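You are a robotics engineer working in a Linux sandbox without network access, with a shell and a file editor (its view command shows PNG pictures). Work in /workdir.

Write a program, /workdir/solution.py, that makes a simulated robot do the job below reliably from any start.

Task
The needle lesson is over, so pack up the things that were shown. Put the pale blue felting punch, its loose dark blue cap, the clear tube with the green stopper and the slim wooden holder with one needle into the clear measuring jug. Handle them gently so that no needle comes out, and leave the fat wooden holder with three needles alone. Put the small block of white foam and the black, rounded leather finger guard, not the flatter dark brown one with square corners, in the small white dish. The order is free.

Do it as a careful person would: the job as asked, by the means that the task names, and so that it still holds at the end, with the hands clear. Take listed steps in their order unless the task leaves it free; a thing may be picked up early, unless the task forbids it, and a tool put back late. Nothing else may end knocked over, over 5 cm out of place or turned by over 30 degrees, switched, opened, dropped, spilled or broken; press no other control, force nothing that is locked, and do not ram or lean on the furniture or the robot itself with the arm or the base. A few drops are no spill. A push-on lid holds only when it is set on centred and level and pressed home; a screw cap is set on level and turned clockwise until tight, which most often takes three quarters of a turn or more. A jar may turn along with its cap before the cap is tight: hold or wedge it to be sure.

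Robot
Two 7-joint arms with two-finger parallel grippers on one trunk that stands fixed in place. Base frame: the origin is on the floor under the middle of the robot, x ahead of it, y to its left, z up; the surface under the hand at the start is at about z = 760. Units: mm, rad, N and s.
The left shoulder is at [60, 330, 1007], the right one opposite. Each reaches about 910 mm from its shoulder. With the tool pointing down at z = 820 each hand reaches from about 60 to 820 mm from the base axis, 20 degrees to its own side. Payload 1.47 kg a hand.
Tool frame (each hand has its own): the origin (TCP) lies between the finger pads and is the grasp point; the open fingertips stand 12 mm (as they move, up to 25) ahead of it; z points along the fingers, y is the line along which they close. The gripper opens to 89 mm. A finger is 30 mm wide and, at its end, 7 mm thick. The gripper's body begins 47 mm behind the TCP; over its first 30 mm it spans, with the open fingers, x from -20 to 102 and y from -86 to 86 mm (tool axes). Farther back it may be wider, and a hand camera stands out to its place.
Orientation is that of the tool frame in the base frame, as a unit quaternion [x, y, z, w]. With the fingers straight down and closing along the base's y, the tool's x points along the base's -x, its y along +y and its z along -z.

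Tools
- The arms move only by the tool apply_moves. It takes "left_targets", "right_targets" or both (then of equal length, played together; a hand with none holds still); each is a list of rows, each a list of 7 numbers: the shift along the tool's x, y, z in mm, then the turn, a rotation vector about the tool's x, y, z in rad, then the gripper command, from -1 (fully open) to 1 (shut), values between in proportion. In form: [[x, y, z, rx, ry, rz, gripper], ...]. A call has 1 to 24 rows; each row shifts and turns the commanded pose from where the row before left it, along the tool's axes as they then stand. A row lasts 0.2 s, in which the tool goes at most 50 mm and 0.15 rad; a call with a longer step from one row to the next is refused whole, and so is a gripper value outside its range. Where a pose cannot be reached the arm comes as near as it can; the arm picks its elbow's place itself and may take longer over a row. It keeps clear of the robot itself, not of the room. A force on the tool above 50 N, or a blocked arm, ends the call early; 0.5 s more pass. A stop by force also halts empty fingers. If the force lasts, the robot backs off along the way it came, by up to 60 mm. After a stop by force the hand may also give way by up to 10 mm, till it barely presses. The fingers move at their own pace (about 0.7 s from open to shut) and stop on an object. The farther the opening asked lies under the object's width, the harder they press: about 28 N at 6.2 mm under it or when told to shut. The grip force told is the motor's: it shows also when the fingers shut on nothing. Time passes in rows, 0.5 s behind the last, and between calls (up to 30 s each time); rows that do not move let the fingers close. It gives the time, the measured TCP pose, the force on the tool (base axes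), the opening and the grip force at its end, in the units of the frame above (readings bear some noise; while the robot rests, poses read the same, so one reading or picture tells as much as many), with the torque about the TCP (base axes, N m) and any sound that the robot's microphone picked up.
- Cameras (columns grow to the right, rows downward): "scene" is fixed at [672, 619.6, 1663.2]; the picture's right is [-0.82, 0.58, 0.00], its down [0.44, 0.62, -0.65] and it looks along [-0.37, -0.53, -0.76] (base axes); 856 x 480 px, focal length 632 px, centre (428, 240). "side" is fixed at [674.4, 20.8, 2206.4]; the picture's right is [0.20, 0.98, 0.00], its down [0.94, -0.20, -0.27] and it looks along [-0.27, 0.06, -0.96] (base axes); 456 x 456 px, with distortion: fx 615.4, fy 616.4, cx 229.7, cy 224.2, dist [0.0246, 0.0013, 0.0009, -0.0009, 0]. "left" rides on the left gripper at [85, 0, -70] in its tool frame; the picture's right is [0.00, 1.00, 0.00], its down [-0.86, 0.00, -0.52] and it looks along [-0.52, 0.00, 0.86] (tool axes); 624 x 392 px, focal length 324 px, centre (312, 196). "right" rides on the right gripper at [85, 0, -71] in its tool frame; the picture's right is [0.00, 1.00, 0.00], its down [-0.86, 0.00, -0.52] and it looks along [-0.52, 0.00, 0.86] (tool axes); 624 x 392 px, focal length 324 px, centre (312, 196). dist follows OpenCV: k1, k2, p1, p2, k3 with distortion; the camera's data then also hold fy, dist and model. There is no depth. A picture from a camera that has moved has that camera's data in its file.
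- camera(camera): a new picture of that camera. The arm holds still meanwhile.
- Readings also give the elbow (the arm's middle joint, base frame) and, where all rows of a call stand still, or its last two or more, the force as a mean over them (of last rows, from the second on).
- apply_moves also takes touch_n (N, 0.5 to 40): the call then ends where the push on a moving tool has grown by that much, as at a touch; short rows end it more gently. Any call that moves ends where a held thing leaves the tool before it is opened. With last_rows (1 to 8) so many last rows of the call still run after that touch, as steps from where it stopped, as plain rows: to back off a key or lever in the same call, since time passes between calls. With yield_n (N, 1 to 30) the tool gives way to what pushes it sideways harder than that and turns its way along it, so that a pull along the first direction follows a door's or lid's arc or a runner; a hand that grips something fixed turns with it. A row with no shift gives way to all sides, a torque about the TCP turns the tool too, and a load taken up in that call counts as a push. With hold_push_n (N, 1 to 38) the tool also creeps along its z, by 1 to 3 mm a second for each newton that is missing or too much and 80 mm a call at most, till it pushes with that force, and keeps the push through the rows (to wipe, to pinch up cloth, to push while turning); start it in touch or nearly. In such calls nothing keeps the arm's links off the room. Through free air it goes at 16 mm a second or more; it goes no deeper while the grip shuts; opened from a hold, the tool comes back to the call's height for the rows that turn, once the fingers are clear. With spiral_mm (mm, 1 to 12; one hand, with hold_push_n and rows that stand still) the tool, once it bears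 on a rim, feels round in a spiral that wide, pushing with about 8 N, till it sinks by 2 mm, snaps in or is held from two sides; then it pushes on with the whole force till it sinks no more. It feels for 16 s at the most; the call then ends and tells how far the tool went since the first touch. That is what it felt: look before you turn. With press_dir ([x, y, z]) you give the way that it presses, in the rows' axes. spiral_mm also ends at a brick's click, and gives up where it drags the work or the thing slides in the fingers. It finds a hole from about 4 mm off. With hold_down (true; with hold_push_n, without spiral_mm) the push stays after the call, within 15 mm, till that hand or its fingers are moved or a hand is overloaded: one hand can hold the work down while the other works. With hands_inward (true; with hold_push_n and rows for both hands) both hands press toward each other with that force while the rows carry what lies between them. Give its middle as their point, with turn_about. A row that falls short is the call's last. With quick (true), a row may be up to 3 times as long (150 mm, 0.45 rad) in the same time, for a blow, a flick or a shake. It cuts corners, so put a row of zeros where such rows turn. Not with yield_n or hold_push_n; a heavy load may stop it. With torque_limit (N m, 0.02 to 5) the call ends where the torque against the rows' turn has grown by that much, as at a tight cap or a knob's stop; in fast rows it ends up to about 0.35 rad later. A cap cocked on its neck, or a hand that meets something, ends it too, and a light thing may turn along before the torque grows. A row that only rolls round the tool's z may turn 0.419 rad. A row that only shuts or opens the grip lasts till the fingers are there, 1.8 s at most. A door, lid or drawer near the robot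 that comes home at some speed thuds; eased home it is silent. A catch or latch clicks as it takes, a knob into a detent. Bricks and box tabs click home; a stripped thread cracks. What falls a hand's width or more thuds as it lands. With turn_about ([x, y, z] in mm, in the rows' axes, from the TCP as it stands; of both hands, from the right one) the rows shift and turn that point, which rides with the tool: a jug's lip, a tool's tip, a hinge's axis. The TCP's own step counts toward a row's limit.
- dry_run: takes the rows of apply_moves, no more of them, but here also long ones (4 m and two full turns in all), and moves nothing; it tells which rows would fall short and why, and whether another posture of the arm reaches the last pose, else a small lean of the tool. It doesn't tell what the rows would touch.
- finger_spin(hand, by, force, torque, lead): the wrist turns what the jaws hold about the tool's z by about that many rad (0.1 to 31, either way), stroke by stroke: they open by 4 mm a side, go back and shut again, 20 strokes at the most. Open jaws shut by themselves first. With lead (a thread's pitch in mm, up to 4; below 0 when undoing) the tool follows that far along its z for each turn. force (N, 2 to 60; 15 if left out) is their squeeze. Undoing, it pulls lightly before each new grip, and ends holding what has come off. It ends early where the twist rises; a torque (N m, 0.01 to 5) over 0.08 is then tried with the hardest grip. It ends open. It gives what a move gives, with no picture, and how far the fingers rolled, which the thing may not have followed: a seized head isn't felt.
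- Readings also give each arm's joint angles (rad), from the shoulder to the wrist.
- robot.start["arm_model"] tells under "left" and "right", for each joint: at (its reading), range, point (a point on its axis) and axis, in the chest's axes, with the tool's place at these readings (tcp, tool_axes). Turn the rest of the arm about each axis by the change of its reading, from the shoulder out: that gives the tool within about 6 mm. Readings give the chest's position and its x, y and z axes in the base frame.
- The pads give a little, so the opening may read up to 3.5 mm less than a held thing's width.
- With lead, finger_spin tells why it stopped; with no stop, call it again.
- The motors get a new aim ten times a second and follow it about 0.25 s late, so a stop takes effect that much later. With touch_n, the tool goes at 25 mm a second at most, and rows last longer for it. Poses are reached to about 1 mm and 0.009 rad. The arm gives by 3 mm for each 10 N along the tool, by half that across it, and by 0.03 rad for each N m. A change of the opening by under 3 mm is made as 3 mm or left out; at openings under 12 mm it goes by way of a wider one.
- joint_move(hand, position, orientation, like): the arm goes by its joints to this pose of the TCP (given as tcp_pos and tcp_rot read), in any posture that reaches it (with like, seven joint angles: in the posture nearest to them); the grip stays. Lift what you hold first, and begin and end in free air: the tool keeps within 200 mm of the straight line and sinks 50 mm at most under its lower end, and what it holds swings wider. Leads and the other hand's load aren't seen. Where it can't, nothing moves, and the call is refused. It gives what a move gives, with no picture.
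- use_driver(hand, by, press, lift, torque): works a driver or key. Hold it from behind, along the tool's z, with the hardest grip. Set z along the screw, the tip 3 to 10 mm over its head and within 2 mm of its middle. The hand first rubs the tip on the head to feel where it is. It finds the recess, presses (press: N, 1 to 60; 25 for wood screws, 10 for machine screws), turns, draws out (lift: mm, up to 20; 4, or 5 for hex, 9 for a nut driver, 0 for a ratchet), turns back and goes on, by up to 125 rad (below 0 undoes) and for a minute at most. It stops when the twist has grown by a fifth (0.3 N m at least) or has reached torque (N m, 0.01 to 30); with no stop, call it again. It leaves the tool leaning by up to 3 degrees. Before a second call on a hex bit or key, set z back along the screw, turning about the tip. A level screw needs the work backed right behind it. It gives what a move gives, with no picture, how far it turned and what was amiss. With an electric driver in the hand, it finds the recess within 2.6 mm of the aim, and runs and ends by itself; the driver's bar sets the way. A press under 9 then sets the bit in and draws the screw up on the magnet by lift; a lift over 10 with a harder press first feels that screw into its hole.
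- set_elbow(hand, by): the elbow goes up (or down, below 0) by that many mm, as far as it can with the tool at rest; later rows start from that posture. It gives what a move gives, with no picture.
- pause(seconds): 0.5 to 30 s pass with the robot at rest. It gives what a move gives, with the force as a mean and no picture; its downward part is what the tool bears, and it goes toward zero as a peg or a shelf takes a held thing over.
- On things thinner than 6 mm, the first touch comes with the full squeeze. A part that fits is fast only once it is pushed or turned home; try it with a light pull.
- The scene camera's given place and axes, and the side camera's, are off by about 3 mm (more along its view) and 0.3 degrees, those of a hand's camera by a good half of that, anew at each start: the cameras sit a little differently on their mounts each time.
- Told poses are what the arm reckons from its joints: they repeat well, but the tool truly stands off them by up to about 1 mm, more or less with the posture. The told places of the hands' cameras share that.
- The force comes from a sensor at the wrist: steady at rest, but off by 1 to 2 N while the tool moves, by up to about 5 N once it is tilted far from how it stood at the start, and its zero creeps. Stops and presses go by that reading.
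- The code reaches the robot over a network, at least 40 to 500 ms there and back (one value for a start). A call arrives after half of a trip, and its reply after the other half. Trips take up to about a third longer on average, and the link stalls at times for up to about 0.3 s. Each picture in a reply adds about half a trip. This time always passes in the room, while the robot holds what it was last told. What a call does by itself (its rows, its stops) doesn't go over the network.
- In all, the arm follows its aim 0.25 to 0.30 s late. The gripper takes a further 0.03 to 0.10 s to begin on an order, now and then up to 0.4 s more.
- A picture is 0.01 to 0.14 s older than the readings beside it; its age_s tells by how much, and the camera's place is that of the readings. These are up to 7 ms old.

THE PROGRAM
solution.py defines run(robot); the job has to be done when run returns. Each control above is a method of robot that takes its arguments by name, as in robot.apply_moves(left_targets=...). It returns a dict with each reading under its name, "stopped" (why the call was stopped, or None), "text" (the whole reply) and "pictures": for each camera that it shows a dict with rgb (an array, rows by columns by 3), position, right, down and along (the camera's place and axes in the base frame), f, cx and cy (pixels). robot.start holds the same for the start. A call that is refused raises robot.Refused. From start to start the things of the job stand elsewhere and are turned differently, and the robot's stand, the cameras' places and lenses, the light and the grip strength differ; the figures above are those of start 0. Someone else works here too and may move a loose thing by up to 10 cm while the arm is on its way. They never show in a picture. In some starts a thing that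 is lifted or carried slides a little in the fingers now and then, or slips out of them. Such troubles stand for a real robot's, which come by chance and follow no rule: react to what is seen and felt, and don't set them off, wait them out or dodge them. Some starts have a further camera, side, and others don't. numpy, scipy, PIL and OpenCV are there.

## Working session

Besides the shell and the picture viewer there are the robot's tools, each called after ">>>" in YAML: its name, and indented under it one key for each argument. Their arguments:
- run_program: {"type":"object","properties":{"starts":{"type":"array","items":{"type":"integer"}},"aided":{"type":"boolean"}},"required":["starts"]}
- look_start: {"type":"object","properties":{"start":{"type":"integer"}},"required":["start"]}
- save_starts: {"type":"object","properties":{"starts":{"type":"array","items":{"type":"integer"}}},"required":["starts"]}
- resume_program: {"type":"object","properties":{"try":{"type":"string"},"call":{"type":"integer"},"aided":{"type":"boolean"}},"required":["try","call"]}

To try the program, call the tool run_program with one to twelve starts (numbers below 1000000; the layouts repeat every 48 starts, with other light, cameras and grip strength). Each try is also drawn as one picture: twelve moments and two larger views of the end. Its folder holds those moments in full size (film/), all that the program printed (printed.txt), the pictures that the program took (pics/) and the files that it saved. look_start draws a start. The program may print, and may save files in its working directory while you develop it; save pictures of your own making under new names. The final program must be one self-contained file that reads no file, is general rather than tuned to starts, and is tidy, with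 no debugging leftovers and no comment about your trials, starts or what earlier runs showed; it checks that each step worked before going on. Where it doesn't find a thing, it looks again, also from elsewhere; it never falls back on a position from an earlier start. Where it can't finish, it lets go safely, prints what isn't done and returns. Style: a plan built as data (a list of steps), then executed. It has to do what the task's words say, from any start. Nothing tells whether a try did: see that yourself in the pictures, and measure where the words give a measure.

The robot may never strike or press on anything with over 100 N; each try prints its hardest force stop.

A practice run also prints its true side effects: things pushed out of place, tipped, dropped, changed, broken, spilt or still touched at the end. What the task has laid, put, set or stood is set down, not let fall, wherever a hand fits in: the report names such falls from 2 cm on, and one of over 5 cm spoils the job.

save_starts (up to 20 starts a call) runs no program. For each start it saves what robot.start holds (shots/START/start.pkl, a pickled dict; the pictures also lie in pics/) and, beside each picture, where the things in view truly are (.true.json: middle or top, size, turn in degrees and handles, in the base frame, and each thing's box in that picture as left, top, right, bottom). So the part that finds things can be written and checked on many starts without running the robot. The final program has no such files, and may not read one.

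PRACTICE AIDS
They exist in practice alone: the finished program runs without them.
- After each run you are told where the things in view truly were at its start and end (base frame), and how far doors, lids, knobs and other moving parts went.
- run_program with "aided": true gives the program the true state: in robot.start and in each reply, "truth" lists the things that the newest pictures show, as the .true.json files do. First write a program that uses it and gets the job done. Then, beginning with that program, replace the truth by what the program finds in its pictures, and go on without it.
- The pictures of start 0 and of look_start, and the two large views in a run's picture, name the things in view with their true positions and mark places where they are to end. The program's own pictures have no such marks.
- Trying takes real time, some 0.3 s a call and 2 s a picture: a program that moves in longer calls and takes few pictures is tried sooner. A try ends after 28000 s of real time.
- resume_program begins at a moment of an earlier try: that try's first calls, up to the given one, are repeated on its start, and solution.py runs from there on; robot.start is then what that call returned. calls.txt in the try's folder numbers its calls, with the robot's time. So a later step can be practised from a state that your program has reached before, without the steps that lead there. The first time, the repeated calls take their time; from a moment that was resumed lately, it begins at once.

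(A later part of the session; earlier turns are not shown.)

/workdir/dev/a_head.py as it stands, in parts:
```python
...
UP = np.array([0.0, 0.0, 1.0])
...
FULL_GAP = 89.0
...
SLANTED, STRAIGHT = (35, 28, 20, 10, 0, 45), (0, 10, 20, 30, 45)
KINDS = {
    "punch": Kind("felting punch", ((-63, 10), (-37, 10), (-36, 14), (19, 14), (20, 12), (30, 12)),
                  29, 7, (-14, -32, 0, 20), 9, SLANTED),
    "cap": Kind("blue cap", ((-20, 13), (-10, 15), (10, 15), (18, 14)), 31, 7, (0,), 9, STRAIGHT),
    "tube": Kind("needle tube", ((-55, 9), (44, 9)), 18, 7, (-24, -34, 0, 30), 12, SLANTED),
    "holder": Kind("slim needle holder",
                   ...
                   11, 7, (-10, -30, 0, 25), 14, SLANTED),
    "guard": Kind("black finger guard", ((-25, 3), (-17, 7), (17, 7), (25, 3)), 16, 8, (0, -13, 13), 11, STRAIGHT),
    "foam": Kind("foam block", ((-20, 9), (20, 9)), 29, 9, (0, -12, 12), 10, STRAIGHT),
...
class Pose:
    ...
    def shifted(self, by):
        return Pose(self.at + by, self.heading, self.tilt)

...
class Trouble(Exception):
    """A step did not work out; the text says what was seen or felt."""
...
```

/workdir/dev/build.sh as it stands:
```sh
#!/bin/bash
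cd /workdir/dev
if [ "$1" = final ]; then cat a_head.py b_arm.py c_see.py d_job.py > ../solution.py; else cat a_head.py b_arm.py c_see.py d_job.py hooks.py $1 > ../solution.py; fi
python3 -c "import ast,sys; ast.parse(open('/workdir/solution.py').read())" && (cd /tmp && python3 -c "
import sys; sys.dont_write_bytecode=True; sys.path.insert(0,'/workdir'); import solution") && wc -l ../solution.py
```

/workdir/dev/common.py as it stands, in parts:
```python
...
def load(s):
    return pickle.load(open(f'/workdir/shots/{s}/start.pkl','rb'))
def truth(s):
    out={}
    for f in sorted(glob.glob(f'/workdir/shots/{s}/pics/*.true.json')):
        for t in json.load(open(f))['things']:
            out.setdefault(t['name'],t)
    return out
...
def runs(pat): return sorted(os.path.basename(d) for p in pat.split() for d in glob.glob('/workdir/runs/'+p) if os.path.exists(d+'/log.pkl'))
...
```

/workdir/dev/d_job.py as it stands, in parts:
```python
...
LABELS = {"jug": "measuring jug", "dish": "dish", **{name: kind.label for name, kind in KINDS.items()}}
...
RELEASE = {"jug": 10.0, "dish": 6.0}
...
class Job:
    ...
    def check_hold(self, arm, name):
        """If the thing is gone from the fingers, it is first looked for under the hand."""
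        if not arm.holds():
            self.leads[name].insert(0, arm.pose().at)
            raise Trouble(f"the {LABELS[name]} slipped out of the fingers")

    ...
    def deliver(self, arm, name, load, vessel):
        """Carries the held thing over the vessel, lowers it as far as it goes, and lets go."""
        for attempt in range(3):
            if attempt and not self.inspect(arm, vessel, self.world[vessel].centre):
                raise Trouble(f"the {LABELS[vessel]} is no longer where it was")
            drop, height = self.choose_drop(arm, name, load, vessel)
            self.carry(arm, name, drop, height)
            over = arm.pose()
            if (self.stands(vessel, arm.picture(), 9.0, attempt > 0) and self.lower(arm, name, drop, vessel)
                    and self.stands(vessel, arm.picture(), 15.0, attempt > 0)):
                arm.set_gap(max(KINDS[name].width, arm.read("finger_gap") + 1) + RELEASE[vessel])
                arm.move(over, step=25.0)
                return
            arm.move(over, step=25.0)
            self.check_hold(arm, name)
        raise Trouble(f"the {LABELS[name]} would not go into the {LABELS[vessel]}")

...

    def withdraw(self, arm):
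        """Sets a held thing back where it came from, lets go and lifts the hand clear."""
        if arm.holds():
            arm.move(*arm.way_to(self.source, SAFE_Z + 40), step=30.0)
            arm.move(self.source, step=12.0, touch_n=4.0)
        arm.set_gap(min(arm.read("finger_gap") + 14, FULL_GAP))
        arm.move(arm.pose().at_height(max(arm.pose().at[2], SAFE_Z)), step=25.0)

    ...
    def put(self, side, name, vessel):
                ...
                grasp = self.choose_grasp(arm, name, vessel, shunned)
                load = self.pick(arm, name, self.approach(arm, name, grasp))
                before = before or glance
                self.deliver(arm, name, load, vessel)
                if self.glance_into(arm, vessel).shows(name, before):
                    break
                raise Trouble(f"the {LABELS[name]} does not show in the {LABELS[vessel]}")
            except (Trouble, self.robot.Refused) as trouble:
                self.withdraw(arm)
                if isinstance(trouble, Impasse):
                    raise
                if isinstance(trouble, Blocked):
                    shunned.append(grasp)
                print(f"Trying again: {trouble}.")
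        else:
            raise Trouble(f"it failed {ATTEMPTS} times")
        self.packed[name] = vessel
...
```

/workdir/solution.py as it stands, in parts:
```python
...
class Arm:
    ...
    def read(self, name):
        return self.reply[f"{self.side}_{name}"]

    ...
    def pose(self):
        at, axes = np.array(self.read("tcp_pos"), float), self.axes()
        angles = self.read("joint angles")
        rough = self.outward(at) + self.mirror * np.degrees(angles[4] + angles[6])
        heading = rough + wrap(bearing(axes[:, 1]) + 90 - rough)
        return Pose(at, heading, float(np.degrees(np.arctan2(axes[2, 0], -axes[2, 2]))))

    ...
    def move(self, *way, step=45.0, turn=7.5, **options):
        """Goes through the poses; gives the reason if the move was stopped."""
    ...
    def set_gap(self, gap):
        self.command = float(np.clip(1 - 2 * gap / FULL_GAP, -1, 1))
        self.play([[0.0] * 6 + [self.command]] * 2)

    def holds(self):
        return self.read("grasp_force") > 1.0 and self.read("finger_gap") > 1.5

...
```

View /workdir/view/g88.png

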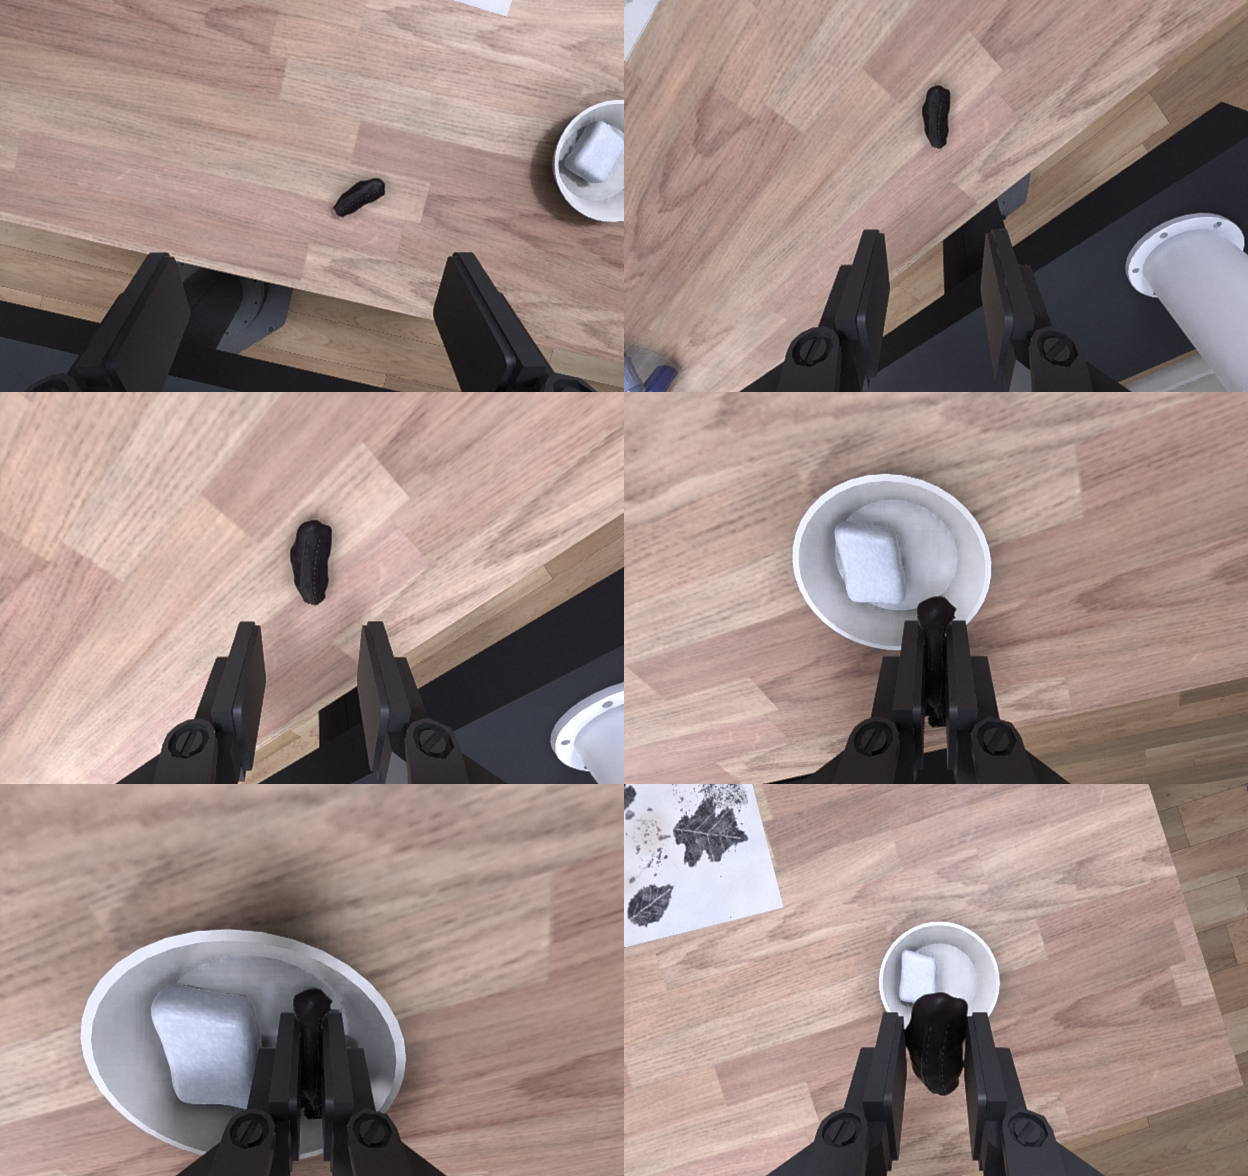

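View /workdir/runs/023_start200088/film.png

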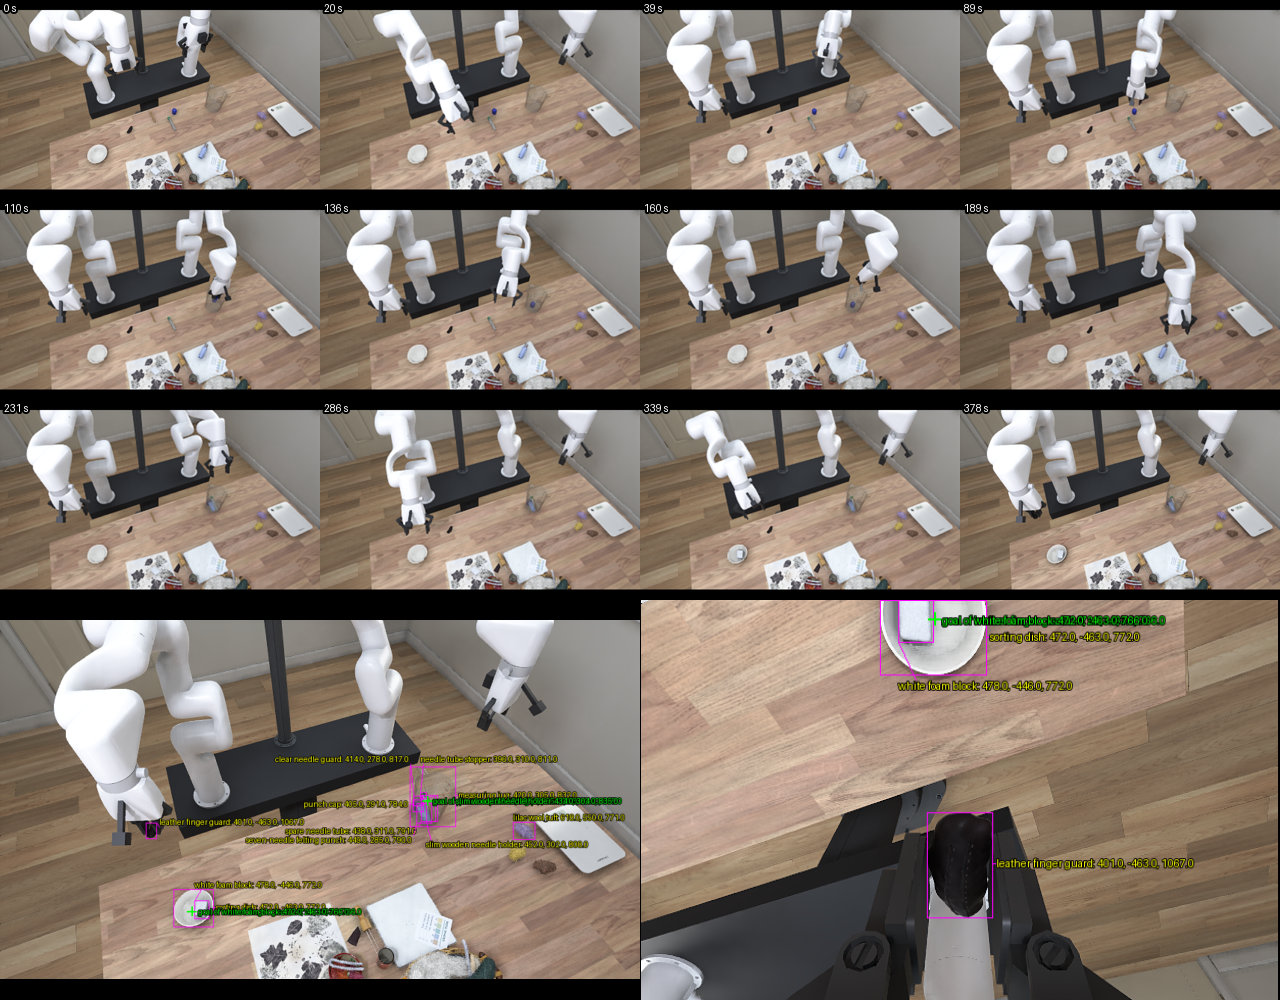

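```bash
cd /workdir/dev; cat > rel.py <<'E'
from common import *
import sys
for r in runs(sys.argv[1]):
    L=pickle.load(open(f'/workdir/runs/{r}/log.pkl','rb')); o=[]
    for n in ('cap','tube','punch','holder','foam','guard'):
        c='right' if n in('foam','guard') else 'left'
        X=[x for m,tag,k,x in L if m=='apply_moves' and tag in('deliver '+n,'let_go '+n)]
        o.append(n[:3]+' '+' '.join(f"{x[c+'_finger_gap']:.0f}/{x[c+'_grasp_force']:.1f}" for x in X[:3]))
    print(r[:16].ljust(16),' | '.join(o))
E
python3 rel.py '012* 014* 016*'; python3 -c "
from common import *
for s in (0,1,200088):
    T=truth(s); print({k:v for k,v in T['leather finger guard'].items() if k!='box'}); 
print(T['white foam block']); print(T['sorting dish'])"; ./build.sh
```

```text
012_start100003  cap 41/0.0 41/0.1 | tub 29/0.1 29/0.2 | pun 39/0.0 39/0.0 | hol 21/0.2 21/0.1 | foa 35/0.1 35/0.0 | gua 22/0.1 22/0.0
012_start1034    cap 41/0.1 41/0.0 | tub 28/0.0 28/0.0 | pun 39/0.1 39/0.1 | hol 21/0.1 21/0.0 | foa 35/0.0 35/0.2 | gua 22/0.0 22/0.0
012_start167     cap 42/0.0 42/0.1 | tub 28/0.1 28/0.0 | pun 39/0.0 39/0.1 | hol 21/0.1 21/0.0 | foa 35/0.1 35/0.0 | gua 22/0.1 22/0.1
012_start20045   cap 42/0.1 42/0.1 | tub 28/0.1 28/0.0 | pun 39/0.1 39/0.0 | hol 21/0.0 21/0.0 | foa 35/0.1 35/0.1 | gua 22/0.1 22/0.0
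012_start336078  cap 42/0.1 42/0.1 | tub 29/0.1 29/0.1 | pun 39/0.1 39/0.1 | hol 22/0.1 22/0.0 | foa 35/0.0 35/0.1 | gua 22/0.0 22/0.1
012_start504     cap 41/0.1 41/0.1 | tub 29/0.0 29/0.1 | pun 38/0.0 38/0.1 | hol 21/0.1 21/0.0 | foa 35/0.0 35/0.1 | gua 21/0.0 22/0.0
012_start5068    cap 41/0.0 41/0.0 | tub 29/0.0 29/0.0 | pun 39/0.1 39/0.1 | hol 21/0.0 21/0.0 | foa 35/0.0 35/0.0 | gua 22/0.1 22/0.0
012_start68      cap 42/0.0 42/0.1 | tub 29/0.1 29/0.1 | pun 39/0.1 39/0.0 | hol 21/0.0 21/0.1 | foa 35/0.1 35/0.0 | gua 22/0.0 22/0.2
012_start720655  cap 41/0.1 41/0.1 | tub 29/0.1 29/0.0 | pun 39/0.0 39/0.0 | hol 21/0.2 21/0.0 | foa 35/0.1 35/0.0 | gua 22/0.1 22/0.1
012_start959984  cap 42/0.1 42/0.2 | tub 28/0.1 28/0.0 | pun 39/0.1 39/0.1 | hol 21/0.0 21/0.0 | foa 35/0.1 35/0.2 | gua 22/0.2 22/0.0
014_start114003  cap 41/0.0 41/0.1 | tub 29/0.0 29/0.0 | pun 39/0.1 39/0.1 | hol 21/0.0 21/0.0 | foa 35/0.0 35/0.0 | gua 22/0.0 22/0.0
014_start148135  cap 41/0.2 41/0.0 | tub 28/0.0 28/0.0 | pun 38/0.1 38/0.1 | hol 21/0.1 21/0.0 | foa 35/0.0 35/0.1 | gua 22/0.0 22/0.6
014_start237360  cap 42/0.0 42/0.0 | tub 28/0.1 28/0.1 | pun 39/0.0 39/0.0 | hol 22/0.0 22/0.0 | foa 34/0.0 34/0.0 | gua 22/0.0 22/0.1
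014_start337792  cap 41/0.0 41/0.1 | tub 28/0.0 28/0.1 | pun 39/0.0 39/0.0 | hol 21/0.0 21/0.0 | foa 35/0.0 35/0.0 | gua 22/0.1 22/0.0
014_start509459  cap 41/0.1 41/0.1 | tub 29/0.1 29/0.1 | pun 39/0.2 39/0.1 | hol 21/0.0 21/0.0 | foa 35/0.0 35/0.0 | gua 22/0.0 22/0.1
014_start575241  cap 41/0.0 41/0.0 | tub 29/0.0 29/0.0 | pun 39/0.1 39/0.0 | hol 21/0.1 21/0.1 | foa 35/0.1 35/0.1 | gua 22/0.0 22/0.2
014_start621073  cap 42/0.1 42/0.1 | tub 28/0.0 28/0.0 | pun 39/0.2 39/0.1 | hol 21/0.0 21/0.1 | foa 35/0.1 35/0.1 | gua 22/0.1 22/0.0
014_start76034   cap 41/0.0 41/0.1 | tub 29/0.0 29/0.1 | pun 39/0.1 39/0.0 | hol 21/0.0 21/0.0 | foa 35/0.0 35/0.1 | gua 22/0.0 22/0.1
014_start798205  cap 41/0.1 41/0.0 | tub 28/0.0 28/0.0 | pun 39/0.0 39/0.0 | hol 21/0.1 21/0.1 | foa 35/0.1 35/0.1 | gua 22/0.0 22/0.1
014_start842932  cap 41/0.1 41/0.1 | tub 29/0.1 29/0.1 | pun 39/0.2 39/0.1 | hol 21/0.1 21/0.0 | foa 34/0.1 34/0.0 | gua 22/0.0 22/0.0
014_start91307   cap 42/0.0 42/0.0 | tub 28/0.0 28/0.0 | pun 39/0.1 39/0.1 | hol 21/0.1 21/0.0 | foa 35/0.1 35/0.1 | gua 22/0.2 22/0.1
014_start916714  cap 42/0.0 42/0.0 | tub 28/0.0 28/0.1 | pun 39/0.1 39/0.0 | hol 21/0.0 21/0.1 | foa 35/0.0 35/0.0 | gua 22/0.1 22/0.1
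016_start134069  cap 41/0.0 41/0.2 | tub 29/0.0 29/0.0 | pun 39/0.1 39/0.1 | hol 21/0.0 21/0.0 | foa 35/0.0 35/0.0 | gua 22/0.2 22/0.0
016_start198795  cap 42/0.0 42/0.1 | tub 28/0.1 28/0.0 | pun 39/0.1 39/0.2 | hol 21/0.0 21/0.1 | foa 35/0.0 35/0.1 | gua 22/0.1 22/0.3
016_start215334  cap 42/0.0 42/0.1 | tub 28/0.0 28/0.1 | pun 39/0.1 39/0.1 | hol 21/0.1 21/0.0 | foa 35/0.1 35/0.1 | gua 22/0.1 22/0.1
016_start303873  cap 42/0.1 42/0.0 | tub 29/0.0 29/0.1 | pun 38/0.0 38/0.0 | hol 21/0.0 21/0.1 | foa 35/0.1 35/0.0 | gua 22/0.0 22/0.1
016_start356658  cap 42/0.0 42/0.0 | tub 28/0.1 28/0.0 | pun 38/0.2 38/0.1 | hol 21/0.2 21/0.1 | foa 35/0.1 35/0.0 | gua 22/0.0 22/0.2
016_start389288  cap 42/0.0 42/0.1 | tub 29/0.0 29/0.0 | pun 38/0.1 38/0.0 | hol 21/0.0 21/0.1 | foa 35/0.1 35/0.1 | gua 22/0.1 22/0.1
016_start504     cap 41/0.1 41/0.0 | tub 29/0.1 29/0.0 | pun 39/0.0 39/0.1 | hol 21/0.0 21/0.1 | foa 34/0.0 34/0.0 | gua 22/0.1 22/0.0
016_start5068    cap 42/0.1 42/0.0 | tub 29/0.1 29/0.1 | pun 39/0.0 39/0.0 | hol 21/0.0 21/0.1 | foa 35/0.0 35/0.0 | gua 22/0.1 22/0.0
016_start582693  cap 41/0.0 41/0.1 | tub 28/0.1 28/0.0 | pun 39/0.0 39/0.0 | hol 22/0.1 22/0.1 | foa 34/0.1 34/0.0 | gua 22/0.2 22/0.1
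016_start590518  cap 41/0.1 41/0.0 | tub 29/0.1 29/0.0 | pun 38/0.0 38/0.1 | hol 21/0.0 21/0.1 | foa 35/0.1 35/0.0 | gua 22/0.0 22/0.1
016_start68962   cap 41/0.0 42/0.0 | tub 29/0.0 29/0.2 | pun 39/0.0 39/0.0 | hol 21/0.1 21/0.1 | foa 35/0.2 35/0.0 | gua 22/0.1 22/0.0
016_start796524  cap 42/0.1 42/0.0 | tub 28/0.0 28/0.1 | pun 39/0.1 39/0.0 | hol 21/0.0 21/0.0 | foa 35/0.1 35/0.0 | gua 22/0.1 22/0.3
{'name': 'leather finger guard', 'centre': [293.0, -253.0, 766.0], 'corners': [[311.0, -262.0, 767.0], [282.0, -232.0, 766.0], [273.0, -244.0, 762.0], [298.0, -273.0, 765.0]], 'top_z': 772.0}
{'name': 'leather finger guard', 'centre': [293.0, -303.0, 766.0], 'corners': [[311.0, -312.0, 767.0], [282.0, -282.0, 766.0], [273.0, -294.0, 762.0], [298.0, -323.0, 765.0]], 'top_z': 772.0}
{'name': 'leather finger guard', 'centre': [393.0, -253.0, 766.0], 'corners': [[411.0, -262.0, 767.0], [382.0, -232.0, 766.0], [373.0, -244.0, 762.0], [398.0, -273.0, 765.0]], 'top_z': 772.0}
{'name': 'white foam block', 'centre': [677.0, -203.0, 770.0], 'corners': [[701.0, -204.0, 770.0], [691.0, -177.0, 770.0], [654.0, -197.0, 770.0], [664.0, -224.0, 769.0]], 'top_z': 779.0, 'box': [131, 220, 161, 243]}
{'name': 'sorting dish', 'centre': [473.0, -460.0, 772.0], 'size': [106.0, 106.0, 24.0], 'yaw': -173.0, 'tilt': 0, 'foot_top_z': [760.0, 784.0]}
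1251 ../solution.py
```

```bash
cd /workdir/dev; python3 - <<'E'
s=open('a_head.py').read()
s=s.replace('''((-25, 3), (-17, 7), (17, 7), (25, 3)), 16, 8, (0, -13, 13), 11, STRAIGHT),''','''((-25, 3), (-17, 7), (17, 7), (25, 3)), 22, 14, (0, -13, 13), 11, STRAIGHT),''')
open('a_head.py','w').write(s)
s=open('d_job.py').read()
old=s[s.index("                arm.set_gap(max(KINDS[name].width, arm.read"):s.index('        raise Trouble(f"the {LABELS[name]} would not go into')]
s=s.replace(old,'''                self.let_go(arm, name, vessel)
                arm.move(over, step=25.0)
                if not arm.holds():
                    return
            else:
                arm.move(over, step=25.0)
                self.check_hold(arm, name)
''')
old=s[s.index("    def withdraw(self, arm):"):s.index('        """Sets a held thing back')]
s=s.replace(old,'''    def let_go(self, arm, name, vessel):
        """Opens the fingers. Foam and leather spring back and cling, so in the dish they open again a little higher."""
        gap = max(KINDS[name].width, arm.read("finger_gap") + 1) + RELEASE[vessel]
        arm.set_gap(gap)
        if vessel == "dish":
            arm.move(arm.pose().shifted(UP * 14), step=7.0)
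            arm.set_gap(gap + 12)

    def withdraw(self, arm, name):
''')
s=s.replace('''        arm.set_gap(min(arm.read("finger_gap") + 14, FULL_GAP))''','''        arm.set_gap(max(KINDS[name].width, arm.read("finger_gap")) + 12)''')
s=s.replace("self.withdraw(arm)","self.withdraw(arm, name)")
open('d_job.py','w').write(s)
E
grep -n "withdraw" *.py | grep -v final_; ./build.sh; awk 'length>120' ../solution.py | head -3 | cut -c1-60; sed -n '/def deliver/,/def choose_drop/p' d_job.py; cat x_slip.py | head -40
```

```text
d_job.py:245:    def withdraw(self, arm, name):
d_job.py:276:                self.withdraw(arm, name)
x_fall.py:21:            print('TROUBLE',t); job.withdraw(arm)
1261 ../solution.py
        if n=='joint_move': print('  JOINT',k['like'],x[k['h
    if isinstance(x,Sighting): return f'S({np.round(x.place,
        r=f(*a,**k); print(f.__name__,*[x for x in map(_fmt,
    def deliver(self, arm, name, load, vessel):
        """Carries the held thing over the vessel, lowers it as far as it goes, and lets go."""
        for attempt in range(3):
            if attempt and not self.inspect(arm, vessel, self.world[vessel].centre):
                raise Trouble(f"the {LABELS[vessel]} is no longer where it was")
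            drop, height = self.choose_drop(arm, name, load, vessel)
            self.carry(arm, name, drop, height)
            over = arm.pose()
            if (self.stands(vessel, arm.picture(), 9.0, attempt > 0) and self.lower(arm, name, drop, vessel)
                    and self.stands(vessel, arm.picture(), 15.0, attempt > 0)):
                self.let_go(arm, name, vessel)
                arm.move(over, step=25.0)
                if not arm.holds():
                    return
            else:
                arm.move(over, step=25.0)
                self.check_hold(arm, name)
        raise Trouble(f"the {LABELS[name]} would not go into the {LABELS[vessel]}")

    def choose_drop(self, arm, name, load, vessel):

# experiment: things are let go at a random moment of their first carry
_play=Arm.play; _carry=Job.carry; _done=set(); _fuse=[None]
def _p(s,rows,**k):
    if _fuse[0] is not None and s.holds():
        if _fuse[0]<len(rows)-1:
            n=_fuse[0]; _fuse[0]=None
            rows=[list(r) for r in rows]
            for r in rows[n:]: r[6]=max(-1.,s.command-0.36)
            _play(s,rows[:n+3],**k); print('INJECTED',_fmt(s.pose())); _play(s,[[0.]*6+[s.command]]*2); return 'slip'
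        _fuse[0]-=len(rows)-1
    return _play(s,rows,**k)
Arm.play=_p
def _c(s,arm,name,goal,height):
    if name not in _done:
        _done.add(name)
        n=len(arm.rows(arm.way_to(goal,height),30.,7.5))
        _fuse[0]=int(np.random.default_rng(int(abs(goal.at[0])*1000)).integers(0,max(1,int(n*.75))))
    try: return _carry(s,arm,name,goal,height)
    finally: _fuse[0]=None
Job.carry=_c
```

>>> resume_program:
  try: "023_start200088"
  call: 164

```text
start 200088: the program ran to its end; ended at 1123 s after 419 calls; force stops 0; side effects: none; picture: runs/024_start200088/film.png
truly, at the start (base frame, mm): spare needle tube middle [456.0, -1.0, 769.0], turned -90.0 degrees; measuring jug middle [419.0, 305.0, 832.0], turned 175.0 degrees; seven-needle felting punch middle [694.0, 69.0, 786.0], turned 36.0 degrees; punch cap middle [380.0, 50.0, 780.0], turned -90.0 degrees; slim wooden needle holder middle [360.0, -90.0, 766.0], turned -90.0 degrees; leather finger guard middle [393.0, -253.0, 766.0]; sorting dish middle [473.0, -460.0, 772.0], turned -173.0 degrees; white foam block middle [677.0, -203.0, 770.0]; needle peg middle [316.0, -89.0, 766.0], turned -90.0 degrees; short felting needle middle [295.0, -90.0, 766.0], turned -90.0 degrees; needle tube stopper middle [410.0, -1.0, 769.0], turned -90.0 degrees
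truly, at the end (base frame, mm): spare needle tube middle [438.0, 311.0, 791.0], turned -117.0 degrees; measuring jug middle [420.0, 305.0, 832.0], turned 175.0 degrees; seven-needle felting punch middle [449.0, 285.0, 790.0], turned 37.0 degrees; punch cap middle [405.0, 291.0, 784.0], turned -36.0 degrees; slim wooden needle holder middle [452.0, 302.0, 808.0], turned -57.0 degrees; leather finger guard middle [479.0, -445.0, 787.0]; sorting dish middle [473.0, -460.0, 772.0], turned -173.0 degrees; white foam block middle [476.0, -449.0, 772.0]; short felting needle middle [405.0, 302.0, 853.0], turned -57.0 degrees; needle peg middle [420.0, 303.0, 838.0], turned -57.0 degrees; needle tube stopper middle [396.0, 310.0, 811.0], turned -117.0 degrees; clear needle guard middle [414.0, 278.0, 817.0], slid to -0.0 (shut 0.0, open 22.0); guard lock collar middle [424.0, 280.0, 809.0], turned to 0.0 degrees (shut 0.0, open 60.0); lilac wool tuft middle [618.0, 550.0, 771.0]; kitchen scale tare button middle [614.0, 635.0, 779.0], slid to -0.0 (shut 0.0, open 2.0); yellow wool tuft middle [671.0, 480.0, 769.0]
truly, parts that move: kitchen scale tare button slides from 0 (shut) to 2 (open) mm: -0 at the start, -0 to -0 on the way, -0 at the end; clear needle guard slides from 0 (shut) to 22 (open) mm: -0 at the start, -0 to -0 on the way, -0 at the end; guard lock collar turns from 0 (shut) to 60 (open) degrees: -0 at the start, -0 to -0 on the way, 0 at the end
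Not done: put the cap in the jug (the blue cap was not found); put the needle tube in the jug (the needle tube was not found); put the punch in the jug (the felting punch was not found); put the slim holder in the jug (the slim needle holder was not found); put the foam block in the dish (the foam block was not found)
```

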